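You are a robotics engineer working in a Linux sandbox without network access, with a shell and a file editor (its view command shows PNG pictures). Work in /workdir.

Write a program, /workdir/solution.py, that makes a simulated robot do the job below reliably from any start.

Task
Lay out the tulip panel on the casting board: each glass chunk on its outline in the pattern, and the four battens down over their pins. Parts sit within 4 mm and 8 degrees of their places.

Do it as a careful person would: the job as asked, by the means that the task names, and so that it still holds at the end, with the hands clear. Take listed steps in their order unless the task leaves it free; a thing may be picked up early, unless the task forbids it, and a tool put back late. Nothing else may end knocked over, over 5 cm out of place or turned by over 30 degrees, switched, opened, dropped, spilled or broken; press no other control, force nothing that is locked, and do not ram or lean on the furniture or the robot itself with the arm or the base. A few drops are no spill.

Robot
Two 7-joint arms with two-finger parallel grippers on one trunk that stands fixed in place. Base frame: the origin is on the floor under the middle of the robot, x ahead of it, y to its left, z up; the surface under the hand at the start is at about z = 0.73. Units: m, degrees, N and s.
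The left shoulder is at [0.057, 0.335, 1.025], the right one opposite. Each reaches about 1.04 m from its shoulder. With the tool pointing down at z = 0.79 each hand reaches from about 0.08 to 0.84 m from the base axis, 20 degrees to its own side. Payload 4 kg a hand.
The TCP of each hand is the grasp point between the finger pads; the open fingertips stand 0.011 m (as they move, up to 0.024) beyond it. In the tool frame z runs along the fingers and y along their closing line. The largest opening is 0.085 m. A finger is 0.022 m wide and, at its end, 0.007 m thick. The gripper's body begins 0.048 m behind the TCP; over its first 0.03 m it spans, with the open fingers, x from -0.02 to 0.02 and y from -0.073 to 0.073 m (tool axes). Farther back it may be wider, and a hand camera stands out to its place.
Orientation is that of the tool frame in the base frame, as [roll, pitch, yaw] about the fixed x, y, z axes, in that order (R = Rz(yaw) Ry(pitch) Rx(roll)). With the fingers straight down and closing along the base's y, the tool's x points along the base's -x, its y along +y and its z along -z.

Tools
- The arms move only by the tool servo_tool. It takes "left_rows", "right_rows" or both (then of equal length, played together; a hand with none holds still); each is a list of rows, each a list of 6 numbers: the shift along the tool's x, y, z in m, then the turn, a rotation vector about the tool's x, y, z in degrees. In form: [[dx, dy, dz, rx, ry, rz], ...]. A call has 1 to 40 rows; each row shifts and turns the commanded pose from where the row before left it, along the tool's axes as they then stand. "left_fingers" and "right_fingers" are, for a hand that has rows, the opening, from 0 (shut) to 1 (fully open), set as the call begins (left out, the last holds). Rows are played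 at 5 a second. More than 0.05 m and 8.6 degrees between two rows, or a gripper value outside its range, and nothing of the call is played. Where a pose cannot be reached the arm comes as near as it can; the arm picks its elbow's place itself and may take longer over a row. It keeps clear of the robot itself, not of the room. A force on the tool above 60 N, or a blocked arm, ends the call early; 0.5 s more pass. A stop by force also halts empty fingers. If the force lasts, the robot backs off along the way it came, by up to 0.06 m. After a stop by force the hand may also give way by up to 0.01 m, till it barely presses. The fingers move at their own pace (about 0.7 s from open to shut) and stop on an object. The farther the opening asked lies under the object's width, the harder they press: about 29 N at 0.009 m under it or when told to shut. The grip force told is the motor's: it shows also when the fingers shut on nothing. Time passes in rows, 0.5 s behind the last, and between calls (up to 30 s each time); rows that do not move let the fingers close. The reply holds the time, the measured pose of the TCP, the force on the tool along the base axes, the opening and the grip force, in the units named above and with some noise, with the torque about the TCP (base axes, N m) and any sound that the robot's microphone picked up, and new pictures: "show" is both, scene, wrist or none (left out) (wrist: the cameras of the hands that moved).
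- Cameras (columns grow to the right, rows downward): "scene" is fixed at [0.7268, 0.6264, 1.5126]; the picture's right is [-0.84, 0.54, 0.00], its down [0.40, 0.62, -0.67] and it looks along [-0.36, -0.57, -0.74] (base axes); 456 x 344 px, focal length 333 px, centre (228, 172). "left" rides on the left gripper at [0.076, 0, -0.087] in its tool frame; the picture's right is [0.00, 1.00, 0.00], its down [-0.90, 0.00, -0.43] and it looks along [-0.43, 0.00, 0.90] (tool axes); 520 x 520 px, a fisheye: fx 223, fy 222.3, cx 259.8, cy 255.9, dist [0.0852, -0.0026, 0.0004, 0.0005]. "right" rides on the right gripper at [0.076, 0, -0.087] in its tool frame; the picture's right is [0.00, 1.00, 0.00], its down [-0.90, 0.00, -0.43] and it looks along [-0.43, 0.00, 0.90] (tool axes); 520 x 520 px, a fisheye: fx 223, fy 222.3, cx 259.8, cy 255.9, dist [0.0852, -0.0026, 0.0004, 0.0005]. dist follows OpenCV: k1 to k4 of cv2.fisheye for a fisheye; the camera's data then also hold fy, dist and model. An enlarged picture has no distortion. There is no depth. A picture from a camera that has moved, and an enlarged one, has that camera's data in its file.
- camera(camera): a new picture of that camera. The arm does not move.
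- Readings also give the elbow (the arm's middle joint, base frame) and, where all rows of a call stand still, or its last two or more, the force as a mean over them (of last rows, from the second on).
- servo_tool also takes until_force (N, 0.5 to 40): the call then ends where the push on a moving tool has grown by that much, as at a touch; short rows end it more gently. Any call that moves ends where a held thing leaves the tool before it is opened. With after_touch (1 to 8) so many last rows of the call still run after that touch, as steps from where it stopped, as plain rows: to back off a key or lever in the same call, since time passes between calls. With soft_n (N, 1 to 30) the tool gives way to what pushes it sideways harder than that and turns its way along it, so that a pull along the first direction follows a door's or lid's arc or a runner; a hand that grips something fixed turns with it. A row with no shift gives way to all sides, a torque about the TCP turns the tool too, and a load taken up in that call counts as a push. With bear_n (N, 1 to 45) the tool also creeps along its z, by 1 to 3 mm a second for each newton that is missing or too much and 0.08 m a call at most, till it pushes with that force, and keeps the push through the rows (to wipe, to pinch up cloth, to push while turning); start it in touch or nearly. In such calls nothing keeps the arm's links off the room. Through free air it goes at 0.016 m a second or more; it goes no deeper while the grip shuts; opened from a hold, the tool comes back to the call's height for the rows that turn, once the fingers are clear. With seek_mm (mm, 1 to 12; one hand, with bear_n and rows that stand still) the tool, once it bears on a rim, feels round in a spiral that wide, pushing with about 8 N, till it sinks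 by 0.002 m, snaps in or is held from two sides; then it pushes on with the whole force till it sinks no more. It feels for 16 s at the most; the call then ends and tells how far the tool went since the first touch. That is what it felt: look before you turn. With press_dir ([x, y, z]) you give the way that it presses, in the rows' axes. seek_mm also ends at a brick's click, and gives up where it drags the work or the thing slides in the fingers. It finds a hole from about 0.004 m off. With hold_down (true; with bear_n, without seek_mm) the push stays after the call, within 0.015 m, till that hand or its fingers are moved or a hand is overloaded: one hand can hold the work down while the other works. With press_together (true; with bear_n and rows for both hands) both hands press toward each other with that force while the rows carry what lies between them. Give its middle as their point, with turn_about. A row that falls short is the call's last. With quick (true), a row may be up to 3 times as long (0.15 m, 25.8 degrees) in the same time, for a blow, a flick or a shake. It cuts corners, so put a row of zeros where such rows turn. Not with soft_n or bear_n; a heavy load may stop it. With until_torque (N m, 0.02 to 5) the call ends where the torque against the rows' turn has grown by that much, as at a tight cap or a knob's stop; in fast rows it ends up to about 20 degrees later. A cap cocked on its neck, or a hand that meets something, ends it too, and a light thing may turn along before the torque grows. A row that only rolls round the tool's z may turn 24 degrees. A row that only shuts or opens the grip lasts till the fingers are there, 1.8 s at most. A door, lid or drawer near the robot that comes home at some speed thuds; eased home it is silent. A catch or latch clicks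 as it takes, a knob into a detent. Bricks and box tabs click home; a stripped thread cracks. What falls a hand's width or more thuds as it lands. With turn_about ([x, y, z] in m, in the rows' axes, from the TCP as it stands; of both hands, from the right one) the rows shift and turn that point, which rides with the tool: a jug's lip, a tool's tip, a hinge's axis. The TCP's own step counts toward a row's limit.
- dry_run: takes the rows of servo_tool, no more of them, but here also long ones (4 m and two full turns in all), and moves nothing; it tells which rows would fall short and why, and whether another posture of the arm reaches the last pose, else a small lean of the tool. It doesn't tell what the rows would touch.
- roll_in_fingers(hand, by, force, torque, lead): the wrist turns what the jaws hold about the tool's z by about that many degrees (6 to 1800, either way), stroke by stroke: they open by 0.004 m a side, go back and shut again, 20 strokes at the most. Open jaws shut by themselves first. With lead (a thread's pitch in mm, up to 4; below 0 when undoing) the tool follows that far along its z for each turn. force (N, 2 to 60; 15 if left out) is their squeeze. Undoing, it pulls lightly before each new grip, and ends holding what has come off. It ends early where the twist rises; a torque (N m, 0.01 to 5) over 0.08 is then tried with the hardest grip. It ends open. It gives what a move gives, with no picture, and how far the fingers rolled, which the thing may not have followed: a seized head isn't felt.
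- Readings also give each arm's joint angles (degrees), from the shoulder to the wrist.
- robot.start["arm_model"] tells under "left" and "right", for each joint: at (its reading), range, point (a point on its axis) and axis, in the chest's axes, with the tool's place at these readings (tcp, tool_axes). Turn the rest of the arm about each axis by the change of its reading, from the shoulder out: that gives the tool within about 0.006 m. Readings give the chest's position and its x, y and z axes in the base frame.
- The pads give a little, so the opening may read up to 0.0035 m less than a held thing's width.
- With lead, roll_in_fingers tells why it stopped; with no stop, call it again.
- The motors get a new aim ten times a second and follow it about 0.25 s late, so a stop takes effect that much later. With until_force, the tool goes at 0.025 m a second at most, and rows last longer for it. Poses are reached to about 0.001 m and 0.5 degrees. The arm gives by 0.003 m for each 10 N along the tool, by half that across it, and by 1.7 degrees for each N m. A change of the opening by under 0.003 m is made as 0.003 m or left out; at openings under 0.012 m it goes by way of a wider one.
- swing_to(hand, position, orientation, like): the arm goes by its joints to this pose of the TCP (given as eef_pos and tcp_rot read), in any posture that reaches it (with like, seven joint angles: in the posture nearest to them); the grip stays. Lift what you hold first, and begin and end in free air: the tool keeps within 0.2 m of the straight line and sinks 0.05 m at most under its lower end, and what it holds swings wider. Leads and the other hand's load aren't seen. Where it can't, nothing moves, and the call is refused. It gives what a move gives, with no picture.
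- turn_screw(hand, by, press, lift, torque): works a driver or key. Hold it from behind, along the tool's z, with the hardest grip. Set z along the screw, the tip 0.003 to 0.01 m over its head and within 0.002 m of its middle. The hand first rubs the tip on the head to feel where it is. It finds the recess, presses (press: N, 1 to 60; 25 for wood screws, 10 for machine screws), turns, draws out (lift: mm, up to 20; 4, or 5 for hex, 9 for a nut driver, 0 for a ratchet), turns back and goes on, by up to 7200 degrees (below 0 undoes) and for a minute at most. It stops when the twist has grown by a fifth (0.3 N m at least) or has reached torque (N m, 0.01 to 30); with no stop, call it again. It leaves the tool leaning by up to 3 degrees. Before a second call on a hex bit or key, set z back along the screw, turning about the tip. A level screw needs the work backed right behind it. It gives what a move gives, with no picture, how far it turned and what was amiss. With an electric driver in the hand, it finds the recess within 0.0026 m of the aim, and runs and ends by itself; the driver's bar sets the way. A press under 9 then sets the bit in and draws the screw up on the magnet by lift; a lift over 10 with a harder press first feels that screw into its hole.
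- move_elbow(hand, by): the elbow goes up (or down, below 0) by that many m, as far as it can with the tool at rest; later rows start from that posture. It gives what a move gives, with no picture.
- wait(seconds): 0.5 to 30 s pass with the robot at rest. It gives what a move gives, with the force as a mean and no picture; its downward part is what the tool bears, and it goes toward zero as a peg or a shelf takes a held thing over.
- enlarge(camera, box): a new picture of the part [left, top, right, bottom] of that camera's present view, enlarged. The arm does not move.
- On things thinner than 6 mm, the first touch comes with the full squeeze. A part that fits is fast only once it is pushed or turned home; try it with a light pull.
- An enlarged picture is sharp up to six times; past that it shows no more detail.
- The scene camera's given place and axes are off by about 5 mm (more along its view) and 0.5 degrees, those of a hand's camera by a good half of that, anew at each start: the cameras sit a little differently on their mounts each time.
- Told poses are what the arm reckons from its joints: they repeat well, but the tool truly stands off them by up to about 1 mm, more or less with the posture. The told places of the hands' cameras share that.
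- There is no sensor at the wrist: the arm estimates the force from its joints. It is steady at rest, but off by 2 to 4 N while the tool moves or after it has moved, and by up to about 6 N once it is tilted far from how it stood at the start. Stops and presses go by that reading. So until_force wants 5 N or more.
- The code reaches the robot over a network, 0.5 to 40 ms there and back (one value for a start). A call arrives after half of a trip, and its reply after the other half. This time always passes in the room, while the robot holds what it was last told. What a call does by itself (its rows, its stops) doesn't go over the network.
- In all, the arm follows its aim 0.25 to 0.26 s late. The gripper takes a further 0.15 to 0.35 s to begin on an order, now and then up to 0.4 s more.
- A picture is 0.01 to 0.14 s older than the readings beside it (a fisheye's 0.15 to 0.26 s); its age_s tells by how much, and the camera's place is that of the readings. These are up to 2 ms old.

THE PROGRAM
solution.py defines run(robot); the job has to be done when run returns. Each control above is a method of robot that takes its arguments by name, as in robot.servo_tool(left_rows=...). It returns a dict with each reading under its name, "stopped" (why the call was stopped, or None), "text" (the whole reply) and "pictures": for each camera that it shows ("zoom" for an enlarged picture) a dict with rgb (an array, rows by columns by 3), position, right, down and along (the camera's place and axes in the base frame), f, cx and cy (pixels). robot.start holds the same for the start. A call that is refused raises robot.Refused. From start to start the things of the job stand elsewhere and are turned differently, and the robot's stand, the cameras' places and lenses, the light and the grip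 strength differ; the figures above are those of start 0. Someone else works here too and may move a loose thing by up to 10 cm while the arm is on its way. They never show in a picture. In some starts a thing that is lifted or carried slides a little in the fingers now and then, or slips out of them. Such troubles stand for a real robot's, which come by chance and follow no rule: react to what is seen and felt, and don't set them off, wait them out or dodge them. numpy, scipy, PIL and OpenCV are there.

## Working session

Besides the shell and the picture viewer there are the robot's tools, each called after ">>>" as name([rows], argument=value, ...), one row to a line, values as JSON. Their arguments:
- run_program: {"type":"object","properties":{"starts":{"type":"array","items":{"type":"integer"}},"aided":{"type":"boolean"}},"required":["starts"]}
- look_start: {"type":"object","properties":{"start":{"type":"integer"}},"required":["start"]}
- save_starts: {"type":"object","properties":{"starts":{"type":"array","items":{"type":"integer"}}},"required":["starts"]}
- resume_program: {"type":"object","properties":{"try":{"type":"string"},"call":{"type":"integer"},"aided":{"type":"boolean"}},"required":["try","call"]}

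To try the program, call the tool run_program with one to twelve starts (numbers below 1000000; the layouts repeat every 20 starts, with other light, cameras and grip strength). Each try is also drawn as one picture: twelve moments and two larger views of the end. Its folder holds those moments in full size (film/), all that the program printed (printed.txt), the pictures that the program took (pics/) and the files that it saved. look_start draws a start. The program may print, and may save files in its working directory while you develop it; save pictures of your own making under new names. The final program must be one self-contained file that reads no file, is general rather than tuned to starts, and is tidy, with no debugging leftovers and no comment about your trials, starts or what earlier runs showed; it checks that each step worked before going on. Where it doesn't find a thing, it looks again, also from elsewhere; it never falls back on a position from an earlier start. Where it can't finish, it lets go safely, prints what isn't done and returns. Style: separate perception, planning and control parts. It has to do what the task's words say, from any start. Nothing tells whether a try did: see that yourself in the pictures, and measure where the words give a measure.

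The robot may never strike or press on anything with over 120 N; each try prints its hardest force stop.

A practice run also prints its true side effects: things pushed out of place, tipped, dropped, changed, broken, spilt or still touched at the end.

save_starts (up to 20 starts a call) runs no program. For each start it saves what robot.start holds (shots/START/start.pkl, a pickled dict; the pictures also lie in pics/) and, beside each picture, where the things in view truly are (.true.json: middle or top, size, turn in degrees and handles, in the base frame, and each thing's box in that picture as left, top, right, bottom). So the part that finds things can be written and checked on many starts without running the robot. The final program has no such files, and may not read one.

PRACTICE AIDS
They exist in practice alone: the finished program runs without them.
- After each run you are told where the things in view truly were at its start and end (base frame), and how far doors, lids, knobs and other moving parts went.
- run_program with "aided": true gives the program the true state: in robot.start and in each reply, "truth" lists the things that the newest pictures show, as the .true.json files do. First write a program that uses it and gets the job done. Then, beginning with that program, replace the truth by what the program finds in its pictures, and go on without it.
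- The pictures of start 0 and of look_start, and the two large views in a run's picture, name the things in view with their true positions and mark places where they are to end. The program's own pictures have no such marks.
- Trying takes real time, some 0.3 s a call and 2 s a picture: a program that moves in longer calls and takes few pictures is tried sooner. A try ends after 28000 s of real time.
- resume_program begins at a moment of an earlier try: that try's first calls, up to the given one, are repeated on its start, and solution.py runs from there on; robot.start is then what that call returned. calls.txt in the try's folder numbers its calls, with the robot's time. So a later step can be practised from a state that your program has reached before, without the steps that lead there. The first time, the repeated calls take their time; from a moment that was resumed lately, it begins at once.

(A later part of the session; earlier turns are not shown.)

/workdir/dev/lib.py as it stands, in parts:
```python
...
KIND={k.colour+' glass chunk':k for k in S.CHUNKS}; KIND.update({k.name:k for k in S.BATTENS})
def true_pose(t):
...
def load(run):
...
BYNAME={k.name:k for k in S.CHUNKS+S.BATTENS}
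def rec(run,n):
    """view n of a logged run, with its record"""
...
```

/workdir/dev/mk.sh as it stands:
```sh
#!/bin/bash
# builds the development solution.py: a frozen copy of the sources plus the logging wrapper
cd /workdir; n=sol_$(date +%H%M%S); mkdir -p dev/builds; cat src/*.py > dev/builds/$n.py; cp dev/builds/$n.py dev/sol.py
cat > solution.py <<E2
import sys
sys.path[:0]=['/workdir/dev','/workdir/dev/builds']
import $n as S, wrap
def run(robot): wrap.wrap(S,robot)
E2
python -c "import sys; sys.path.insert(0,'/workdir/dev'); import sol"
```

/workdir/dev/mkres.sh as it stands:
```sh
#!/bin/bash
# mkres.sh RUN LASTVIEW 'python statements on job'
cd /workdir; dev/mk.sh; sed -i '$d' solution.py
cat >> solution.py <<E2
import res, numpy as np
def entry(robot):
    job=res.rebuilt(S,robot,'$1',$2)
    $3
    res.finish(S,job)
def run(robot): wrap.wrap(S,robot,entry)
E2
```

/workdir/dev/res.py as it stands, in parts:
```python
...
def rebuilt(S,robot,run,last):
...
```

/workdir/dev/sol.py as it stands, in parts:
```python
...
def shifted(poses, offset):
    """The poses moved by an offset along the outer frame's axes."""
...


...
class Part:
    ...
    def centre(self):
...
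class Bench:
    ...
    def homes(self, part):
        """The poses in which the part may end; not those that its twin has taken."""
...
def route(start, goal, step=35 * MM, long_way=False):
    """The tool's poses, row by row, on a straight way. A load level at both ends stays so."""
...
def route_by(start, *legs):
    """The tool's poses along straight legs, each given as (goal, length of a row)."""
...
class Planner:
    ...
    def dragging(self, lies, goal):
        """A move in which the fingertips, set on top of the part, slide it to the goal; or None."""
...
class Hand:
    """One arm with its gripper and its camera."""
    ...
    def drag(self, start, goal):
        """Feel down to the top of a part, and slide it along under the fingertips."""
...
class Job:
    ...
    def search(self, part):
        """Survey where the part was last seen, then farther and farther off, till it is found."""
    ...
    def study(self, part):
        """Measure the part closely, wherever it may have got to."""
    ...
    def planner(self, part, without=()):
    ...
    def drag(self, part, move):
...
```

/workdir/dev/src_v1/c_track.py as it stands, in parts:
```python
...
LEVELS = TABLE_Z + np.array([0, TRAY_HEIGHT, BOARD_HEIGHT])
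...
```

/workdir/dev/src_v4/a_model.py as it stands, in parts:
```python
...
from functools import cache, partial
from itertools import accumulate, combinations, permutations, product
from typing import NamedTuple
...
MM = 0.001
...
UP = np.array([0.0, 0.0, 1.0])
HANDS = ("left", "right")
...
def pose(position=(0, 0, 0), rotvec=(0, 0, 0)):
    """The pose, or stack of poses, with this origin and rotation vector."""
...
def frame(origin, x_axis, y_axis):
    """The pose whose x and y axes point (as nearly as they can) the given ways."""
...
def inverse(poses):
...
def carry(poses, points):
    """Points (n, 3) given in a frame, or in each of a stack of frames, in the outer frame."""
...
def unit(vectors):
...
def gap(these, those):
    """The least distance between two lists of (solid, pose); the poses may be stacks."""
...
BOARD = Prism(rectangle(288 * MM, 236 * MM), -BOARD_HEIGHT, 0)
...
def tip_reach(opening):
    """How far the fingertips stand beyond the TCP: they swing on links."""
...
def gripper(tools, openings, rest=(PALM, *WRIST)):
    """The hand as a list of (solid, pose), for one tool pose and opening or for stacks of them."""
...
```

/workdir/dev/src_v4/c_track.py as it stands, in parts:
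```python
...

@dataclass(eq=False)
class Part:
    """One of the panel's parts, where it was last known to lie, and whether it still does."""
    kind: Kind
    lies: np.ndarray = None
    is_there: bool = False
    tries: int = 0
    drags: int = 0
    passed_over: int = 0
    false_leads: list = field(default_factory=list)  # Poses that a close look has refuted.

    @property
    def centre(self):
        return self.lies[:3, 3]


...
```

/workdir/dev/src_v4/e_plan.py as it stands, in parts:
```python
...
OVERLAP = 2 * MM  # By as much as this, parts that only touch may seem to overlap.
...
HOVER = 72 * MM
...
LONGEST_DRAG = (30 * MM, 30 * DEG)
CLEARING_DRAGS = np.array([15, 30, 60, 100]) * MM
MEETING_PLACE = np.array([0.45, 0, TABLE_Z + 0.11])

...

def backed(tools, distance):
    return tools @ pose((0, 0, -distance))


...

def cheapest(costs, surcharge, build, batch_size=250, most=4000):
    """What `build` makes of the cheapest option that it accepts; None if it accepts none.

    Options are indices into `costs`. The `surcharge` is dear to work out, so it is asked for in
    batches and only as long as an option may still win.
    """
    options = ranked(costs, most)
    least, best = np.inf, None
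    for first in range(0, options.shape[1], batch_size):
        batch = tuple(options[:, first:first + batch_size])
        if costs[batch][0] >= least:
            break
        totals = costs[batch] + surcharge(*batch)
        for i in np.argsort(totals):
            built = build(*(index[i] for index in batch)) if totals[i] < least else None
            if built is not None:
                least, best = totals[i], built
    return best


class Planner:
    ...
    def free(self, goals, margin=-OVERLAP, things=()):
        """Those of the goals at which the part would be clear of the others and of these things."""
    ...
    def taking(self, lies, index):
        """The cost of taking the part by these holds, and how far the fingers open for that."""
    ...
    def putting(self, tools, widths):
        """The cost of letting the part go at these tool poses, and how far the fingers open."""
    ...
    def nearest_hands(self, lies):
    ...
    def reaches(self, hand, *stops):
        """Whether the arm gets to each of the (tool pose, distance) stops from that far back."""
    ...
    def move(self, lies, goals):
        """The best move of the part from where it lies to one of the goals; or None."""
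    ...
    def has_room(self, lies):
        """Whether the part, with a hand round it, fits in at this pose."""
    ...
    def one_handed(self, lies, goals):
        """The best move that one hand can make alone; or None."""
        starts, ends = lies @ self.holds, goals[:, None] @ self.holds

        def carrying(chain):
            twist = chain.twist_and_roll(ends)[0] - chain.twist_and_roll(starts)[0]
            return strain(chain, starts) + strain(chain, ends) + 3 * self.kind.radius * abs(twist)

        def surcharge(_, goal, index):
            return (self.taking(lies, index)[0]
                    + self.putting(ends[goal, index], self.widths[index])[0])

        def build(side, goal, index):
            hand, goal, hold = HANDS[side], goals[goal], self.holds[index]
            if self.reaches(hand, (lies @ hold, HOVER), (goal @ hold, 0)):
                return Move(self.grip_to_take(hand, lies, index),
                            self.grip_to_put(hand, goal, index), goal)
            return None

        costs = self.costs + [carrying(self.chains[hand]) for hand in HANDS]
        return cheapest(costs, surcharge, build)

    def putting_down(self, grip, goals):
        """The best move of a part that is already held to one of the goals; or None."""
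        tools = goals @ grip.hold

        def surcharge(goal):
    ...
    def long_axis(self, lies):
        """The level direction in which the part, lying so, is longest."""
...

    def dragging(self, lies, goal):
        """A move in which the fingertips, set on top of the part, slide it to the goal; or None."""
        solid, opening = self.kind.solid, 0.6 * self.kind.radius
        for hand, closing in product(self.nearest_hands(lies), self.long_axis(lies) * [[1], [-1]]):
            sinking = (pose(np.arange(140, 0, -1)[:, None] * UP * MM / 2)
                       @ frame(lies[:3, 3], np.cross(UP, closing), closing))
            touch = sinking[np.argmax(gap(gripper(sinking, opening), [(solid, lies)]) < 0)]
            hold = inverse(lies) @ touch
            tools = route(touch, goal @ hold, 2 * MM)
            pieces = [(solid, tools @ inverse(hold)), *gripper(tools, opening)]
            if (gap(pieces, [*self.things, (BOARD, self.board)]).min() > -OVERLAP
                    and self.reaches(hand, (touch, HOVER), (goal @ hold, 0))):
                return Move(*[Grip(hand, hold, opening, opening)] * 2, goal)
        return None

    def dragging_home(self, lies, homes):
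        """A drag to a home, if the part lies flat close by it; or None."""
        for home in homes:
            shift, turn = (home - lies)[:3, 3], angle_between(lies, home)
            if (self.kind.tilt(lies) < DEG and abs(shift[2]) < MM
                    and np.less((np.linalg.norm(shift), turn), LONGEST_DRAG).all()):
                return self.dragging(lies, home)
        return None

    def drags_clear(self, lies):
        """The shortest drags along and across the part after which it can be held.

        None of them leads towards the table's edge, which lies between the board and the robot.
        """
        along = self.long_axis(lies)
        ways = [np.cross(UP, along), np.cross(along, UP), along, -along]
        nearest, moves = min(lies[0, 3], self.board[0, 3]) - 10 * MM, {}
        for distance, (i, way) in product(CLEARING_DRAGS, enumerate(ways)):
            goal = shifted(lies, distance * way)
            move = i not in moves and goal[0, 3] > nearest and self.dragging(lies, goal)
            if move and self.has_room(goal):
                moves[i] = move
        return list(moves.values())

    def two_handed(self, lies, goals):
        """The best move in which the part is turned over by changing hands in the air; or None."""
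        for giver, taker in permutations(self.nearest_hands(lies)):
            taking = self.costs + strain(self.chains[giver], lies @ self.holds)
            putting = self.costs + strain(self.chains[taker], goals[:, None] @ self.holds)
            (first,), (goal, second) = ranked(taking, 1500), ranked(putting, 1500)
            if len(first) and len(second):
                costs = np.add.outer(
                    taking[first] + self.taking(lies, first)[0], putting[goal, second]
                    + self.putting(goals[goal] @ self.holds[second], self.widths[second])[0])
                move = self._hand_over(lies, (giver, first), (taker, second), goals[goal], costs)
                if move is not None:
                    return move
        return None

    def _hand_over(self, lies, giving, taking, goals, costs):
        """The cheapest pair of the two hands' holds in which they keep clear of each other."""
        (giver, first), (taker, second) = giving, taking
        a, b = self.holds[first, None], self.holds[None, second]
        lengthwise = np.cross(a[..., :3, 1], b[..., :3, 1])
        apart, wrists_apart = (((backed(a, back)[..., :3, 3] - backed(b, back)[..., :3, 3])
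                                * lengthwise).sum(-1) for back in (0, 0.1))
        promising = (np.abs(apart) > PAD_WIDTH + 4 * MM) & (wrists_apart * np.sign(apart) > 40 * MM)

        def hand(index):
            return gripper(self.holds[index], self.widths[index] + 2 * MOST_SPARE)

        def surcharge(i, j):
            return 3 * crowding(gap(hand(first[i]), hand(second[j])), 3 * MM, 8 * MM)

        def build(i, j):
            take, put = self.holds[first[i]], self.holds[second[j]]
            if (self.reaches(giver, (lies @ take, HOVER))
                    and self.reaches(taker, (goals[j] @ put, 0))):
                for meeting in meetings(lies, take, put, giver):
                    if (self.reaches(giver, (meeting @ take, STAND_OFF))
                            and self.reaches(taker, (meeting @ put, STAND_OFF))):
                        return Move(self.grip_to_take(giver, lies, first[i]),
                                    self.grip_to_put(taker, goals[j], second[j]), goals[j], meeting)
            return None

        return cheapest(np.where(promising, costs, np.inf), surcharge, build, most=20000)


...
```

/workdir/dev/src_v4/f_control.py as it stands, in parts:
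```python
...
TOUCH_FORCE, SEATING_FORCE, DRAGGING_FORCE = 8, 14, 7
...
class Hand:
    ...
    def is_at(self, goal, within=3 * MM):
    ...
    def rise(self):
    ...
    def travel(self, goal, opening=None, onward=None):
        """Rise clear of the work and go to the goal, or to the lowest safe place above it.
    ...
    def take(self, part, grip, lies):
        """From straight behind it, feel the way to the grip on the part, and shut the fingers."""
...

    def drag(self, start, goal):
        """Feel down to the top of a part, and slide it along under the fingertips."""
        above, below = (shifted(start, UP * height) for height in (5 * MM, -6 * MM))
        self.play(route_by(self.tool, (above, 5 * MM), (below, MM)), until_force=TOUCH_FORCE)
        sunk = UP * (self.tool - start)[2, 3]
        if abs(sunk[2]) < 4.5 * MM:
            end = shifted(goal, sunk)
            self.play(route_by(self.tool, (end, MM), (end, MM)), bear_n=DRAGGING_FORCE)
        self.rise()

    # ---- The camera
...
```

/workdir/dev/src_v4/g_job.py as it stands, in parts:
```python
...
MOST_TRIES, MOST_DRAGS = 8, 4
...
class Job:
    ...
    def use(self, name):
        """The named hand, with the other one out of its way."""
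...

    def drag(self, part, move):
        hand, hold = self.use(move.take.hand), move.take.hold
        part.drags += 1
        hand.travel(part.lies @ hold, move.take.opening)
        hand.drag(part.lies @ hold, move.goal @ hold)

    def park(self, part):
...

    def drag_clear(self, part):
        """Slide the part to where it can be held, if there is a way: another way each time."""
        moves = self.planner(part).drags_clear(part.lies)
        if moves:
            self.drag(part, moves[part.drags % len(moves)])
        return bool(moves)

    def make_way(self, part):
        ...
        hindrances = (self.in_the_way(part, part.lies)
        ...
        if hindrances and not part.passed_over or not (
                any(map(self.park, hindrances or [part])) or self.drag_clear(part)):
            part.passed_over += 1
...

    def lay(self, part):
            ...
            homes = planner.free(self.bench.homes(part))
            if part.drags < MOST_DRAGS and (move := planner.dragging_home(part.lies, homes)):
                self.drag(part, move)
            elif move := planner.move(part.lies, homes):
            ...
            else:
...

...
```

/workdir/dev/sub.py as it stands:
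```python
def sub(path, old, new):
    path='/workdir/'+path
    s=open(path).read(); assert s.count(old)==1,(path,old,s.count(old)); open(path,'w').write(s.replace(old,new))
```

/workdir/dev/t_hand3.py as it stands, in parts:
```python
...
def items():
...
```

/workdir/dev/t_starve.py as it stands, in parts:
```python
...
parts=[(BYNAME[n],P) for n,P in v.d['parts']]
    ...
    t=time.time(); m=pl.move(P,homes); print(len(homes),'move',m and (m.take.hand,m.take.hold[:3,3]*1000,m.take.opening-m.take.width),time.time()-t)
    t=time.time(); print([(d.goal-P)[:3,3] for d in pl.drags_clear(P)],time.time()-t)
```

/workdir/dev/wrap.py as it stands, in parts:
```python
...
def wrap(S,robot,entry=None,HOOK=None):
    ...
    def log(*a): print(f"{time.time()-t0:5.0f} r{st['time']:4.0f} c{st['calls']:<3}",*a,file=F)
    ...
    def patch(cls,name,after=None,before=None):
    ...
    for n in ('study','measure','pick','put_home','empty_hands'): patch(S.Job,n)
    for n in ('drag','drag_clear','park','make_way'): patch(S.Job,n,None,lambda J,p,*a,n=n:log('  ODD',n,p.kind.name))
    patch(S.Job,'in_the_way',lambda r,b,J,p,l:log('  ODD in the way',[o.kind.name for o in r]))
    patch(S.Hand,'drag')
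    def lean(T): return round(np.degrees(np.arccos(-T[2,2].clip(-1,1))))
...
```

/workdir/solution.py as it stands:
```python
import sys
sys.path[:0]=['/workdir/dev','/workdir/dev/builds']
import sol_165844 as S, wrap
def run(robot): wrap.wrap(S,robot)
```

View /workdir/runs/029_start106/film.png

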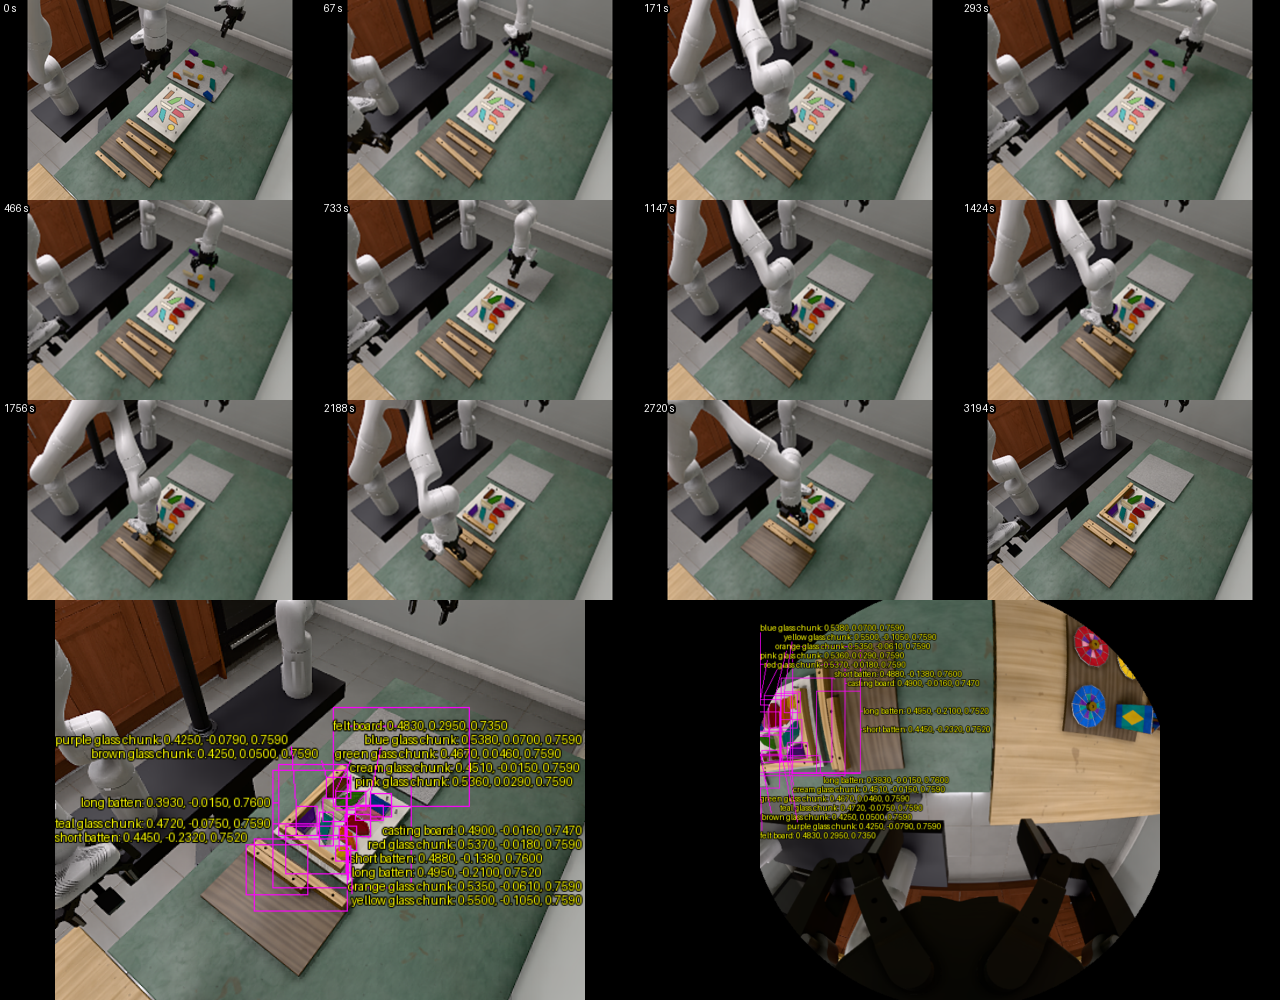

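```bash
cd /workdir; cat >> dev/res.py <<'E'
def test_drag(S,job,robot,idx=0,variants=()):
    B=job.bench; p=B.parts[idx]; job.study(p)
    play=S.Hand.play
    def loud(h,path,opening=None,**o):
        t0=h.tool; r=play(h,path,opening,**o)
        if o: print('   play',len(path),{k:v for k,v in o.items() if 'rows' not in k},'moved',((h.tool-t0)[:3,3]*1000).round(1),'short',((h.tool-path[-1])[:3,3]*1000).round(1),'w',round(h.width*1000,1),'|',last['text'][:0],last[h.name+'_ft_force'],last[h.name+'_gripper_force'],r)
        return r
    last={}
    rd=S.Hand._read
    def read(h,r): last.update(r); rd(h,r)
    S.Hand._read=read; S.Hand.play=loud
    for force,d in variants:
        S.DRAGGING_FORCE=force; old=p.lies
        m=job.planner(p).dragging(p.lies,S.shifted(p.lies,np.array(d)*1e-3))
        print('force',force,d,m is not None)
        if m: job.drag(p,m); job.study(p); print('  part moved',((p.lies-old)[:3,3]*1000).round(1))
    raise SystemExit
E
dev/mkres.sh 029_start106 157 'res.test_drag(S,job,robot,0,[(7,(15,0,0)),(12,(15,0,0)),(18,(-15,0,0)),(25,(15,0,0)),(12,(0,10,0))])'; sed -i 's/    raise SystemExit/    S.Job.lay_all=S.Job.inspect=S.Job.withdraw=lambda *a:0/' dev/res.py; cat solution.py
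```

```text
import sys
sys.path[:0]=['/workdir/dev','/workdir/dev/builds']
import sol_181243 as S, wrap
import res, numpy as np
def entry(robot):
    job=res.rebuilt(S,robot,'029_start106',157)
    res.test_drag(S,job,robot,0,[(7,(15,0,0)),(12,(15,0,0)),(18,(-15,0,0)),(25,(15,0,0)),(12,(0,10,0))])
    res.finish(S,job)
def run(robot): wrap.wrap(S,robot,entry)
```

>>> resume_program(try="029_start106", call=384, aided=true)

```text
start 106: the program ran to its end; ended at 1186 s after 48 calls; force stops 0; side effects: none; picture: runs/030_start106/film.png
truly, at the start (base frame, m): casting board middle [0.49, -0.016, 0.747], turned -91.0 degrees; long batten middle [0.49, -0.209, 0.752], turned -180.0 degrees; long batten middle [0.521, -0.318, 0.752], turned -3.0 degrees; short batten middle [0.49, -0.259, 0.752], turned -180.0 degrees; short batten middle [0.442, -0.412, 0.742], turned 179.0 degrees; red glass chunk middle [0.378, 0.328, 0.751], turned 82.0 degrees; pink glass chunk middle [0.575, 0.415, 0.751], turned -173.0 degrees; orange glass chunk middle [0.378, 0.199, 0.751], turned -80.0 degrees; cream glass chunk middle [0.416, 0.249, 0.751], turned -86.0 degrees; green glass chunk middle [0.473, 0.403, 0.751], turned 35.0 degrees; teal glass chunk middle [0.575, 0.263, 0.751], turned -89.0 degrees; yellow glass chunk middle [0.494, 0.271, 0.751], turned 139.0 degrees; blue glass chunk middle [0.602, 0.177, 0.751], turned 73.0 degrees; brown glass chunk middle [0.483, 0.199, 0.751], turned -174.0 degrees; purple glass chunk middle [0.342, 0.444, 0.746], turned -28.0 degrees; felt board middle [0.483, 0.295, 0.735], turned -90.0 degrees
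truly, at the end (base frame, m): casting board middle [0.49, -0.016, 0.747], turned -91.0 degrees; long batten middle [0.491, -0.209, 0.752], turned -180.0 degrees; long batten middle [0.521, -0.318, 0.752], turned -3.0 degrees; short batten middle [0.444, -0.232, 0.752], turned -180.0 degrees; short batten middle [0.488, -0.138, 0.76], turned 179.0 degrees; red glass chunk middle [0.537, -0.018, 0.759], turned -92.0 degrees; pink glass chunk middle [0.536, 0.029, 0.759], turned -91.0 degrees; orange glass chunk middle [0.535, -0.061, 0.759], turned -92.0 degrees; cream glass chunk middle [0.451, -0.015, 0.759], turned -91.0 degrees; green glass chunk middle [0.467, 0.046, 0.759], turned -91.0 degrees; teal glass chunk middle [0.472, -0.075, 0.759], turned -91.0 degrees; yellow glass chunk middle [0.55, -0.105, 0.759], turned 134.0 degrees; blue glass chunk middle [0.538, 0.07, 0.759], turned -92.0 degrees; brown glass chunk middle [0.425, 0.05, 0.759], turned -91.0 degrees; purple glass chunk middle [0.425, -0.079, 0.759], turned -91.0 degrees; batten board middle [0.491, -0.284, 0.735], turned -90.0 degrees
force 7 (15, 0, 0) True
   play 19 {'until_force': 8} moved [  1.7  -0.8 -34.9] short [ 1.3  0.1 10. ] w 71.2 |  [-1.9, -1.5, 8.3] 3.8 stopped in row 18 (right hand): the force on the tool changed by as much as was asked; the commanded pose now lies on the row's line, as far along as the tool got
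   play 15 {'bear_n': 7} moved [-0.3  0.  -2.9] short [-14.    0.1  -2.9] w 79.6 |  [-0.3, -0.8, 0.0] 0.0 stopped in row 2 (right hand): the held thing left the tool; the commanded pose is now the measured one
  part moved [0.1 0.  0. ]
force 12 (15, 0, 0) True
   play 19 {'until_force': 8} moved [  0.8  -1.7 -35.3] short [ 0.5 -0.6  7.3] w 79.6 |  [-0.1, 0.0, 0.1] 0.5 stopped in row 17 (right hand): the force on the tool changed by as much as was asked; the commanded pose now lies on the row's line, as far along as the tool got
   play 16 {'bear_n': 12} moved [14.3  0.4  0.4] short [-0.2 -0.2  0.4] w 77.6 |  [-3.9, -2.5, 14.3] 8.1 None
  part moved [0.5 0.1 0. ]
force 18 (-15, 0, 0) True
   play 19 {'until_force': 8} moved [  1.1  -2.  -35.7] short [ 0.5 -0.7  7.3] w 79.6 |  [-1.1, -2.3, 1.1] 0.3 stopped in row 17 (right hand): the force on the tool changed by as much as was asked; the commanded pose now lies on the row's line, as far along as the tool got
   play 17 {'bear_n': 18} moved [-8.9  0.1 -0.4] short [ 6.6 -0.6 -0.4] w 78.4 |  [5.1, -0.3, 16.8] 10.2 None
  part moved [-0.2 -0.2  0. ]
force 25 (15, 0, 0) True
   play 19 {'until_force': 8} moved [  1.   -1.4 -36.5] short [ 1.1 -1.   7.2] w 79.6 |  [1.8, -1.5, 1.0] 0.4 stopped in row 17 (right hand): the force on the tool changed by as much as was asked; the commanded pose now lies on the row's line, as far along as the tool got
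   play 15 {'bear_n': 25} moved [11.5  0.4 -2.4] short [-2.4 -0.6 -2.4] w 84.0 |  [-6.8, -2.8, 24.2] 14.7 None
  part moved [-0.1  0.   0. ]
force 12 (0, 10, 0) True
   play 19 {'until_force': 8} moved [  0.4  -0.4 -35.4] short [ 0.4 -0.2  7.4] w 79.6 |  [-0.6, -0.2, 0.5] 0.4 stopped in row 18 (right hand): the force on the tool changed by as much as was asked; the commanded pose now lies on the row's line, as far along as the tool got
   play 12 {'bear_n': 12} moved [0.5 9.1 2. ] short [ 0.9 -1.1  2. ] w 73.2 |  [-2.1, -3.8, 16.9] 7.8 None
  part moved [0.1 0.4 0. ]
```

```bash
cd /workdir/dev; cat > t_drags.py <<'E'
from lib import *
import re
for run in sorted(glob.glob('/workdir/runs/02[0-9]_*')):
    try: L=open(run+'/log.txt').read().split('\n')
    except: continue
    if '029_start106' in run: continue
    for i,l in enumerate(L):
        m=re.search(r'ODD drag (\w+ \w+)',l)
        if not m: continue
        name=m[1]; pat='find '+name+r' v([\d,]+)'
        b=[re.search(pat,x) for x in L[:i]]; a=[re.search(pat,x) for x in L[i:]]
        b=[x for x in b if x]; a=[x for x in a if x]
        if not a or not b: continue
        out=[]
        for x in b[-1],a[0]:
            v=rec(run,int(x[1].split(',')[0])); k=BYNAME[name]; ts=[t for t in v.d['truth'] if KIND.get(t['name']) is k]
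            ref=[P for n,P in v.d['parts'] if n==name and P is not None]
            if x is b[-1]:
                est=[float(q) for q in re.search(r'at\[([^\]]*)\]',x.string)[1].split()]
            t=min(ts,key=lambda t:np.linalg.norm(np.array(t['centre'])*1000-est)); out.append(true_pose(t))
        B=v.d['board']; home=min((B@p for p in k.places),key=lambda h:np.linalg.norm((h-out[0])[:3,3]))
        print(run[14:],name,'to home',((home-out[0])[:2,3]*1000).round(1),'moved',((out[1]-out[0])[:2,3]*1000).round(1),[x[18:110] for x in L[i:i+3] if 'STOP' in x])
E
python t_drags.py 2>&1 | cut -c1-200
```

```text
025_start76 short batten to home [31.2 38.9] moved [  2. -11.] []
026_start47 orange chunk to home [2.  0.4] moved [2. 1.] []
026_start47 red chunk to home [-2.3 -0.8] moved [0. 0.] []
026_start47 purple chunk to home [ 0.2 -2.7] moved [ 0. -1.] []
026_start52 orange chunk to home [-0.6  3.1] moved [0. 3.] []
026_start54 cream chunk to home [-2.4  1.3] moved [-2.   1.9] []
026_start76 cream chunk to home [-1.2  1.2] moved [-2.  2.] []
026_start85 orange chunk to home [ 0.2 -0.7] moved [-1. -1.] []
027_start51 brown chunk to home [-1.6 -2.9] moved [ 1.1 -1. ] []
027_start59 brown chunk to home [-2.4  1.3] moved [-1.   0.9] []
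027_start85 orange chunk to home [-2.1 -2.4] moved [-1. -1.] []
027_start85 blue chunk to home [2.9 2.1] moved [2.1 1. ] []
029_start60 teal chunk to home [ 1.5 -1.6] moved [2. 0.] []
029_start68 purple chunk to home [0.6 2.2] moved [1. 0.] []
029_start68 purple chunk to home [-0.4  1.6] moved [-1.  2.] []
029_start87 pink chunk to home [-1.6  0.8] moved [0. 0.] []
029_start87 pink chunk to home [-1.5  0.8] moved [-1.  0.] []
029_start89 red chunk to home [-4.9  0.7] moved [-2.  0.] []
029_start89 red chunk to home [-2.8  0.6] moved [-1.  1.] []
```

```bash
cd /workdir; cat > /tmp/ed.py <<'E'
import sys; sys.path.insert(0,'/workdir/dev')
from sub import sub
P='src/e_plan.py'
sub(P,'''        def surcharge(_, goal, index):
            return (self.taking(lies, index)[0]
                    + self.putting(ends[goal, index], self.widths[index])[0])
''','''        def surcharge(_, goal, index):
            return self.putting(ends[goal, index], self.widths[index])[0]
''')
sub(P,'''        costs = self.costs + [carrying(self.chains[hand]) for hand in HANDS]
        return cheapest(costs, surcharge, build)
''','''        costs = self.costs + [carrying(self.chains[hand]) for hand in HANDS]
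        usable = np.isfinite(costs).any((0, 1))
        if usable.any():
            costs[..., usable] += self.taking(lies, usable)[0]
        return cheapest(costs, surcharge, build)
''')
sub(P,'batch_size=250, most=4000','batch_size=250, most=20000')
sub(P,'surcharge, build, most=20000)','surcharge, build)')
sub(P,'CLEARING_DRAGS = np.array([15, 30, 60, 100]) * MM\n','CLEARING_SLIDES = np.array([15, 30, 60, 100]) * MM\n')
sub(P,'''def backed(tools, distance):''','''@dataclass
class Slide:
    """How a part is slid along: pushed from behind, or dragged by its top. Poses are the tool's."""
    hand: str
    opening: float
    start: np.ndarray
    end: np.ndarray
    is_push: bool


def backed(tools, distance):''')
s=open(P).read()
a=s.index('    def dragging(self, lies, goal):'); b=s.index('    def dragging_home(')
s=s[:a]+'''    def sliding(self, lies, goal, opening, closing, approach, is_push):
        """A slide to the goal by fingers that come in along the `approach` points; or None."""
        solid = self.kind.solid
        for hand, y_axis in product(self.nearest_hands(lies), (closing, -closing)):
            tools = pose(approach) @ frame((0, 0, 0), np.cross(UP, y_axis), y_axis)
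            touch = np.argmax(gap(gripper(tools, opening), [(solid, lies)]) < 0)
            start, end = tools[touch - 10 * is_push], goal @ inverse(lies) @ tools[touch]
            pieces = [(solid, route(tools[touch], end, 2 * MM) @ inverse(tools[touch]) @ lies),
                      *gripper(route(shifted(start, UP * MM), end, 2 * MM), opening)]
            room = min(gap([piece], [*self.things, (BOARD, self.board)]).min() for piece in pieces)
            if room > -OVERLAP and self.reaches(hand, (start, HOVER), (end, 0)):
                return Slide(hand, opening, start, end, is_push)
        return None

    def dragging(self, lies, goal):
        """A slide in which the fingertips bear on top of the part; or None."""
        sinking = lies[:3, 3] + np.arange(140, 0, -1)[:, None] * UP * MM / 2
        return self.sliding(lies, goal, 0.6 * self.kind.radius, self.long_axis(lies), sinking, False)

    def pushing(self, lies, goal):
        """A slide in which the fingers push the part from behind, side by side; or None."""
        way, corners = unit((goal - lies)[:3, 3]), carry(lies, self.kind.solid.corners)
        opening = np.clip(np.ptp(corners @ np.cross(UP, way)) - 25 * MM, 0, 60 * MM)
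        height = max(corners[:, 2].min(), LEVELS[1]) + 5 * MM + tip_reach(opening)
        nearing = np.r_[lies[:2, 3], height] - np.arange(320, 0, -1)[:, None] * way * MM / 2
        return self.sliding(lies, goal, opening, np.cross(UP, way), nearing, True)

'''+s[b:]
a=s.index('    def drags_clear('); b=s.index('    def two_handed(')
s=s[:a]+'''    def slides_clear(self, lies):
        """The shortest pushes, then drags, along and across the part after which it can be held.

        None of them leads towards the table's edge, which lies between the board and the robot.
        """
        along, nearest = self.long_axis(lies), min(lies[0, 3], self.board[0, 3]) - 10 * MM
        ways = [np.cross(UP, along), np.cross(along, UP), along, -along]
        for means in self.pushing, self.dragging:
            found = set()
            for distance, (i, way) in product(CLEARING_SLIDES, enumerate(ways)):
                goal = shifted(lies, distance * way)
                slide = i not in found and goal[0, 3] > nearest and means(lies, goal)
                if slide and self.has_room(goal):
                    found.add(i)
                    yield slide

'''+s[b:]
open(P,'w').write(s)
C='src/f_control.py'
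sub(C,'''    def drag(self, start, goal):
        """Feel down to the top of a part, and slide it along under the fingertips."""
        above, below = (shifted(start, UP * height) for height in (5 * MM, -6 * MM))
        self.play(route_by(self.tool, (above, 5 * MM), (below, MM)), until_force=TOUCH_FORCE)
        sunk = UP * (self.tool - start)[2, 3]
        if abs(sunk[2]) < 4.5 * MM:
            end = shifted(goal, sunk)
            self.play(route_by(self.tool, (end, MM), (end, MM)), bear_n=DRAGGING_FORCE)
        self.rise()
''','''    def push(self, start, end):
        """Feel down behind a part, and push it along unless it resists."""
        self.play(route_by(self.tool, (start, 4 * MM), (start, MM)), until_force=TOUCH_FORCE)
        if self.is_at(start, 5 * MM):
            self.play(route_by(self.tool, (end, 4 * MM), (end, MM)), until_force=TOUCH_FORCE)

    def drag(self, start, end):
        """Feel down to the top of a part, and slide it along under the fingertips."""
        above, below = (shifted(start, UP * height) for height in (5 * MM, -6 * MM))
        self.play(route_by(self.tool, (above, 5 * MM), (below, MM)), until_force=TOUCH_FORCE)
        sunk = UP * (self.tool - start)[2, 3]
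        if abs(sunk[2]) < 4.5 * MM:
            end = shifted(end, sunk)
            self.play(route_by(self.tool, (end, MM), (end, MM)), bear_n=DRAGGING_FORCE)
''')
J='src/g_job.py'
sub(J,'''    def drag(self, part, move):
        hand, hold = self.use(move.take.hand), move.take.hold
        part.drags += 1
        hand.travel(part.lies @ hold, move.take.opening)
        hand.drag(part.lies @ hold, move.goal @ hold)
''','''    def slide(self, part, slide):
        hand = self.use(slide.hand)
        part.slides += 1
        hand.travel(slide.start, slide.opening)
        (hand.push if slide.is_push else hand.drag)(slide.start, slide.end)
        hand.rise()
''')
sub(J,'''    def drag_clear(self, part):
        """Slide the part to where it can be held, if there is a way: another way each time."""
        moves = self.planner(part).drags_clear(part.lies)
        if moves:
            self.drag(part, moves[part.drags % len(moves)])
        return bool(moves)
''','''    def slide_clear(self, part):
        """Slide the part to where it can be held, if there is a way: another way each time."""
        slides = list(islice(self.planner(part).slides_clear(part.lies), part.slides + 1))
        if slides:
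            self.slide(part, slides[part.slides % len(slides)])
        return bool(slides)
''')
sub(J,'or self.drag_clear(part))','or self.slide_clear(part))')
sub(J,'''            if part.drags < MOST_DRAGS and (move := planner.dragging_home(part.lies, homes)):
                self.drag(part, move)''','''            if part.slides < MOST_DRAGS and (move := planner.dragging_home(part.lies, homes)):
                self.slide(part, move)''')
sub('src/c_track.py','    drags: int = 0','    slides: int = 0')
sub('src/a_model.py','from itertools import accumulate, combinations, permutations, product','from itertools import accumulate, combinations, islice, permutations, product')
W='dev/wrap.py'
sub(W,"for n in ('drag','drag_clear','park','make_way')","for n in ('slide','slide_clear','park','make_way')")
sub(W,"    patch(S.Hand,'drag')","    for n in ('drag','push'): patch(S.Hand,n,lambda r,b,h,s,e,n=n:log('  ODD',n,(e-s)[:3,3]*1000,'short',(h.tool-e)[:3,3]*1000))")
E
python /tmp/ed.py; cd dev; sed -i 's/print(\[(d.goal-P)\[:3,3\] for d in pl.drags_clear(P)\]/print([(d.is_push,d.opening,(d.end-d.start)[:3,3]*1000,d.start[:3,3]*1000) for d in pl.slides_clear(P)]/' t_starve.py; python t_starve.py; cat t_clear.py
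```

```text
long batten [ 0.49 -0.21  0.75] 8144
8 move ('right', array([-58. ,   0. ,  29.8]), np.float64(0.007694538835709475)) 1.5985522270202637
[(True, np.float64(0.0), array([20., -0.,  0.]), array([ 343.28, -208.98,  768.76])), (False, np.float64(0.07975261751190364), array([ 0., 15.,  0.]), array([ 491.28, -208.99,  776.  ])), (False, np.float64(0.07975261751190364), array([15., -0.,  0.]), array([ 491.28, -208.99,  776.  ]))] 5.48191499710083
short batten [ 0.44 -0.23  0.75] 7856
4 move None 0.6227977275848389
[(False, np.float64(0.05244425612018919), array([  0.05, -15.  ,   0.  ]), array([ 444.6 , -232.03,  784.  ]))] 8.700288772583008
from lib import *
from t_plan import *
import res
class R: start=pickle.load(open('/workdir/shots/16/start.pkl','rb')); Refused=Exception
job=res.rebuilt(S,R,'024_start76',111)
p=min(job.bench.parts[2:4],key=lambda p:p.centre[2]); print(p.centre,job.bench.board[:3,3])
pl=job.planner(p); t=time.time(); M=pl.drags_clear(p.lies); print(time.time()-t)
for m in M:
    mm=pl.move(m.goal,pl.free(job.bench.homes(p)))
    print((m.goal-p.lies)[:3,3]*1000,m.take.hand,(p.lies@m.take.hold)[:3,3]*1000,S.tip_reach(m.take.opening),'then',mm and (mm.take.hand,mm.put.hand),time.time()-t)
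q=job.bench.parts[5]; pl=job.planner(q); m=pl.dragging_home(q.lies,pl.free(job.bench.homes(q))); print(m.take.hold,q.kind.height/2+S.tip_reach(m.take.opening))
save('x',grid([rec('024_start76',n).rgb for n in (107,108,109,110)],2))
```

```bash
cd /workdir; cat > /tmp/ed.py <<'E'
import sys; sys.path.insert(0,'/workdir/dev')
from sub import sub
P='src/e_plan.py'
s=open(P).read()
a=s.index('    def sliding(self'); b=s.index('    def dragging_home(')
s=s[:a]+'''    def sliding(self, lies, goal, aim, way_in, closing, opening):
        """A slide to the goal by fingers that move in towards `aim` till they touch; or None."""
        solid, things = self.kind.solid, [*self.things, (BOARD, self.board)]
        nearing = pose(aim - np.arange(320, 0, -1)[:, None] * way_in * MM / 2)
        run_up = 5 * MM * way_in * (1, 1, 0)
        for hand, y_axis in product(self.nearest_hands(lies), (closing, -closing)):
            tools = nearing @ frame((0, 0, 0), np.cross(UP, y_axis), y_axis)
            touch = tools[np.argmax(gap(gripper(tools, opening), [(solid, lies)]) < 0)]
            hold = inverse(lies) @ touch
            start, end = shifted(touch, -run_up), goal @ hold
            swept = ([(solid, route(touch, end, 2 * MM) @ inverse(hold))],
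                     gripper(route(start, end, 2 * MM), opening))
            if (all(gap(pieces, things).min() > -OVERLAP for pieces in swept)
                    and self.reaches(hand, (start, HOVER), (end, 0))):
                return Slide(hand, opening, start, end, is_push=run_up.any())
        return None

    def dragging(self, lies, goal):
        """A slide in which the fingertips bear on top of the part; or None."""
        opening = 0.6 * self.kind.radius
        return self.sliding(lies, goal, lies[:3, 3], -UP, self.long_axis(lies), opening)

    def pushing(self, lies, goal):
        """A slide in which the fingers, side by side, push the part from behind; or None."""
        way, corners = unit((goal - lies)[:3, 3]), carry(lies, self.kind.solid.corners)
        across = np.cross(UP, way)
        opening = np.clip(np.ptp(corners @ across) - 25 * MM, 0, 60 * MM)
        height = max(corners[:, 2].min(), LEVELS[1]) + 5 * MM + tip_reach(opening)
        return self.sliding(lies, goal, np.r_[lies[:2, 3], height], way, across, opening)

'''+s[b:]
open(P,'w').write(s)
sub(P,'''        None of them leads towards the table's edge, which lies between the board and the robot.
        """
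        along, nearest = self.long_axis(lies), min(lies[0, 3], self.board[0, 3]) - 10 * MM
''','''        None of them brings it nearer to the table's edge, on the robot's side, than the board is.
        """
        along = self.long_axis(lies)
        nearest = min(lies[0, 3] - 10 * MM, self.board[0, 3] - 90 * MM)
''')
E
python /tmp/ed.py; cd dev; python t_starve.py; cat > t_clear.py <<'E'
from lib import *
import res
class R: start=pickle.load(open('/workdir/shots/16/start.pkl','rb')); Refused=Exception
job=res.rebuilt(S,R,'024_start76',111)
p=min(job.bench.parts[2:4],key=lambda p:p.centre[2]); print(p.centre,job.bench.board[:3,3])
pl=job.planner(p); t=time.time(); print(pl.move(p.lies,pl.free(job.bench.homes(p))))
for d in pl.slides_clear(p.lies): print(d.is_push,d.opening,(d.end-d.start)[:3,3]*1000,d.start[:3,3]*1000,time.time()-t)
q=job.bench.parts[5]; pl=job.planner(q); m=pl.dragging_home(q.lies,pl.free(job.bench.homes(q))); print(m)
E
python t_clear.py; cat t_seq.py | head -50
```

```text
long batten [ 0.49 -0.21  0.75] 8144
8 move ('right', array([-58. ,   0. ,  29.8]), np.float64(0.007694538835709475)) 1.385939359664917
[(np.True_, np.float64(0.0), array([-20.,   0.,   0.]), array([ 639.28, -209.  ,  768.76])), (np.True_, np.float64(0.0), array([20., -0.,  0.]), array([ 343.28, -208.98,  768.76])), (np.False_, np.float64(0.07975261751190364), array([ 0., 15.,  0.]), array([ 491.28, -208.99,  776.  ])), (np.False_, np.float64(0.07975261751190364), array([-15.,   0.,   0.]), array([ 491.28, -208.99,  776.  ])), (np.False_, np.float64(0.07975261751190364), array([15., -0.,  0.]), array([ 491.28, -208.99,  776.  ]))] 5.962977170944214
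short batten [ 0.44 -0.23  0.75] 7856
4 move None 0.5902464389801025
[(np.True_, np.float64(0.0), array([-20.  ,  -0.07,   0.  ]), array([ 546.6 , -231.69,  768.76])), (np.False_, np.float64(0.05244425612018919), array([  0.05, -15.  ,   0.  ]), array([ 444.6 , -232.03,  784.  ])), (np.False_, np.float64(0.05244425612018919), array([-15.  ,  -0.05,   0.  ]), array([ 444.6 , -232.03,  784.  ]))] 7.840758323669434
[ 0.45 -0.21  0.74] [ 0.47 -0.05  0.75]
None
True 0.0 [-19.92  -1.76   0.  ] [ 551.24 -205.57  768.76] 5.307075500488281
True 0.0 [104.59   9.24   0.  ] [ 349.03 -223.43  768.76] 9.711778402328491
False 0.05244425612018919 [  1.32 -14.94   0.  ] [ 450.14 -214.5   770.  ] 10.74315881729126
False 0.05244425612018919 [-14.94  -1.32   0.  ] [ 450.14 -214.5   770.  ] 11.80232048034668
False 0.05244425612018919 [99.61  8.8   0.  ] [ 450.14 -214.5   770.  ] 16.252021074295044
Slide(hand='right', opening=np.float64(0.02416784640798596), start=array([[-0.32,  0.95,  0.  ,  0.51],
       [ 0.95,  0.32,  0.  , -0.01],
       [ 0.  ,  0.  , -1.  ,  0.79],
       [ 0.  ,  0.  ,  0.  ,  1.  ]]), end=array([[-0.32,  0.95,  0.  ,  0.51],
       [ 0.95,  0.32,  0.  , -0.01],
       [-0.  , -0.  , -1.  ,  0.79],
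       [ 0.  ,  0.  ,  0.  ,  1.  ]]), is_push=np.False_)
from lib import *
from t_plan import *
from collections import defaultdict
R=defaultdict(list); rng=np.random.default_rng(0)
for s in map(int,sys.argv[1:]):
    P,B=parts_of(s); C=chains_of(s); t0=time.time(); notes=[]
    P=sorted(P,key=lambda p:(S.CHUNKS+S.BATTENS).index(p[0]))
    for p in P:
        k,lies,tl=p
        pl=S.Planner(k,[(q[0].solid,q[1]) for q in P if q is not p],B,C)
        goals=pl.free(np.array([B@pc@sy for pc in k.places for sy in k.symmetries]),-0.002)
        m=pl.move(lies,goals)
        if m is None: notes.append(f'{k.name[:4]}(t{tl}):NONE'); p[1]=goals[0]; continue
        tip=S.carry(m.put.hold,S.UP[None]*S.tip_reach(m.put.width))[0]; up=np.sign(m.goal[2,2])
        a,b=(S.shifted(x@m.take.hold,S.UP*0.06) for x in (lies,m.goal)); ch=C[m.take.hand]; j=ch.posture_for(a)
        path,e=ch.way_to(j,a,b) if j is not None and m.meeting is None else (None,None)
        tw=np.nan if path is None else np.degrees(abs(S.wrapped(np.diff([S.heading_and_lean(x)[0] for x in [a,*path]])).sum()))
        if not tw<185: notes.append(f'{k.name[:4]}(t{tl}):twist{tw:.0f}')
        R[k.name].append([(k.height/2-tip[2]*up)*1000,np.hypot(*tip[:2])*1000,min(20,pl.fit_in(m.goal@m.put.hold,m.put.width,pl.floors(),0)[1]*1000),tw])
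        p[1]=m.goal if k.is_batten else S.shifted(m.goal,np.r_[rng.normal(0,0.0007,2),0])
    print(s,round(time.time()-t0),*notes,end=' | ',flush=True)
print()
for k,x in R.items():
    x=np.array(x); q=lambda i:np.nanpercentile(x[:,i],[0,50,100]).round(1)
    print(f'{k:13s}','depth',q(0),'off',q(1),'room',q(2),'twist',q(3))
```

```bash
cd /workdir; python - <<'E'
import sys; sys.path.insert(0,'/workdir/dev')
from sub import sub
sub('src/e_plan.py','CLEARING_SLIDES = np.array([15, 30, 60, 100]) * MM','CLEARING_SLIDES = np.array([30, 15, 60, 100]) * MM')
sub('src/e_plan.py','"""The shortest pushes, then drags, along','"""Short pushes, then drags, along')
E
cd dev; (python t_seq.py 0 1 2 3 4 5 6 7 8 9 > /tmp/a.txt &) ; sleep 2; python t_seq.py 10 11 12 13 14 15 16 17 18 19; sleep 20; cat /tmp/a.txt; cd ..; grep -n "v11[0-2]" runs/024_start76/log.txt | head -3 | cut -c1-120; dev/mkres.sh 029_start106 157 'p=job.bench.parts[2]; job.study(p); job.slide_clear(p)'
```

```text
10 17 | 11 7 | 12 8 shor(t90):twistnan | 13 8 shor(t90):twistnan | 14 7 | 15 8 brow(t90):twistnan purp(t0):twist191 | 16 8 | 17 7 | 18 7 | 19 7 pink(t0):twist191 | 
blue chunk    depth [ 9. 16. 16.] off [ 0.8 12.  12. ] room [4.7 6.7 6.7] twist [  8.   90.5 168. ]
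pink chunk    depth [12.  16.  17.1] off [ 4.1 19.6 20. ] room [1.2 3.  4.1] twist [  5.   95.4 191. ]
orange chunk  depth [16. 16. 16.] off [4.1 4.1 4.1] room [20. 20. 20.] twist [  6.   87.5 177. ]
red chunk     depth [16. 16. 19.] off [20. 20. 24.] room [3.9 4.1 6.3] twist [ 10. 103. 173.]
yellow chunk  depth [16. 16. 16.] off [4. 4. 4.] room [6.8 7.  8.3] twist [ 3.  9. 24.]
cream chunk   depth [16. 16. 16.] off [0.4 0.4 0.4] room [20. 20. 20.] twist [  5.  78. 170.]
green chunk   depth [16. 16. 16.] off [0.3 0.3 0.3] room [11.9 12.7 13.3] twist [ 16.   68.5 157. ]
teal chunk    depth [13. 16. 16.] off [0.5 0.5 0.7] room [10.2 11.  11.9] twist [  1.  60. 160.]
brown chunk   depth [12.8 16.  16. ] off [ 0.5  0.5 11.9] room [6.2 7.3 7.8] twist [ 10. 111. 179.]
purple chunk  depth [11.6 16.  16. ] off [1.  4.1 9.6] room [5.4 6.3 7.2] twist [ 23.2  90.5 191. ]
short batten  depth [12.8 16.  16. ] off [ 0.   8.2 20.5] room [5.5 7.  8.6] twist [ 1.  73.5 88. ]
long batten   depth [10. 16. 16.] off [12. 14. 20.] room [4. 6. 7.] twist [ 1.  16.5 93. ]
0 17 | 1 7 | 2 7 | 3 7 pink(t90):twistnan gree(t0):twist194 purp(t0):twistnan | 4 8 shor(t90):twistnan | 5 7 purp(t90):twistnan | 6 7 | 7 7 | 8 7 purp(t23):NONE shor(t90):twistnan | 9 7 crea(t0):twist186 | 
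blue chunk    depth [16. 16. 16.] off [12. 12. 12.] room [6.7 6.7 6.7] twist [  4.   75.5 164. ]
pink chunk    depth [16.  16.  17.1] off [ 4.1 19.6 20. ] room [1.6 3.1 4.1] twist [  0.  63. 159.]
orange chunk  depth [ 9. 16. 16.] off [4.1 4.1 4.1] room [20. 20. 20.] twist [  9.   66.5 165. ]
red chunk     depth [15.6 16.  19. ] off [20.  20.  26.1] room [4.  4.4 6.3] twist [ 31. 157. 177.]
yellow chunk  depth [16. 16. 16.] off [4. 4. 4.] room [6.8 6.8 7.8] twist [ 4. 10. 18.]
cream chunk   depth [16. 16. 16.] off [0.4 0.4 0.4] room [20. 20. 20.] twist [  2.   85.5 186. ]
green chunk   depth [16. 16. 16.] off [0.3 0.3 0.3] room [12.1 12.8 13.3] twist [  2.  123.5 194. ]
teal chunk    depth [13. 16. 16.] off [0.5 0.5 0.7] room [10.1 10.9 11.9] twist [  2.   81.5 151. ]
brown chunk   depth [16. 16. 16.] off [0.5 0.5 0.5] room [6.2 7.4 7.9] twist [  0.  83. 184.]
purple chunk  depth [11.5 16.  16. ] off [1.2 4.1 8.1] room [5.9 7.1 9.2] twist [  5.   64.1 142. ]
short batten  depth [10. 16. 16.] off [ 0.  10.2 20. ] room [5.8 6.7 9.4] twist [  0.    5.5 102. ]
long batten   depth [16. 16. 16.] off [12. 16. 20.] room [4.2 6.  7.6] twist [ 8. 85. 92.]
123: 1092 r 769 c289   find short batten v111,112 0.63 at[ 450 -215  740] t90/90 err[-0.2  0.5  0. ] y0 
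124: 1110 r 784 c293   find short batten v111,112,113,114 0.68 at[ 450 -215  740] t90/90 err[-0.1  0.4  0. ] y0 
```

>>> resume_program(try="029_start106", call=384, aided=true)

```text
start 106: the program ran to its end; ended at 1261 s after 86 calls; force stops 0; side effects: none; picture: runs/031_start106/film.png
truly, at the start (base frame, m): casting board middle [0.49, -0.016, 0.747], turned -91.0 degrees; long batten middle [0.49, -0.209, 0.752], turned -180.0 degrees; long batten middle [0.521, -0.318, 0.752], turned -3.0 degrees; short batten middle [0.49, -0.259, 0.752], turned -180.0 degrees; short batten middle [0.442, -0.412, 0.742], turned 179.0 degrees; red glass chunk middle [0.378, 0.328, 0.751], turned 82.0 degrees; pink glass chunk middle [0.575, 0.415, 0.751], turned -173.0 degrees; orange glass chunk middle [0.378, 0.199, 0.751], turned -80.0 degrees; cream glass chunk middle [0.416, 0.249, 0.751], turned -86.0 degrees; green glass chunk middle [0.473, 0.403, 0.751], turned 35.0 degrees; teal glass chunk middle [0.575, 0.263, 0.751], turned -89.0 degrees; yellow glass chunk middle [0.494, 0.271, 0.751], turned 139.0 degrees; blue glass chunk middle [0.602, 0.177, 0.751], turned 73.0 degrees; brown glass chunk middle [0.483, 0.199, 0.751], turned -174.0 degrees; purple glass chunk middle [0.342, 0.444, 0.746], turned -28.0 degrees; felt board middle [0.483, 0.295, 0.735], turned -90.0 degrees
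truly, at the end (base frame, m): casting board middle [0.49, -0.016, 0.747], turned -91.0 degrees; long batten middle [0.393, -0.015, 0.76], turned -91.0 degrees; long batten middle [0.587, -0.018, 0.76], turned -91.0 degrees; short batten middle [0.493, 0.105, 0.76], turned 179.0 degrees; short batten middle [0.488, -0.138, 0.76], turned 179.0 degrees; red glass chunk middle [0.537, -0.018, 0.759], turned -92.0 degrees; pink glass chunk middle [0.536, 0.029, 0.759], turned -91.0 degrees; orange glass chunk middle [0.535, -0.061, 0.759], turned -92.0 degrees; cream glass chunk middle [0.451, -0.015, 0.759], turned -91.0 degrees; green glass chunk middle [0.467, 0.046, 0.759], turned -91.0 degrees; teal glass chunk middle [0.472, -0.075, 0.759], turned -91.0 degrees; yellow glass chunk middle [0.55, -0.105, 0.759], turned 134.0 degrees; blue glass chunk middle [0.538, 0.07, 0.759], turned -92.0 degrees; brown glass chunk middle [0.425, 0.05, 0.759], turned -91.0 degrees; purple glass chunk middle [0.425, -0.079, 0.759], turned -91.0 degrees; felt board middle [0.483, 0.295, 0.735], turned -90.0 degrees
```

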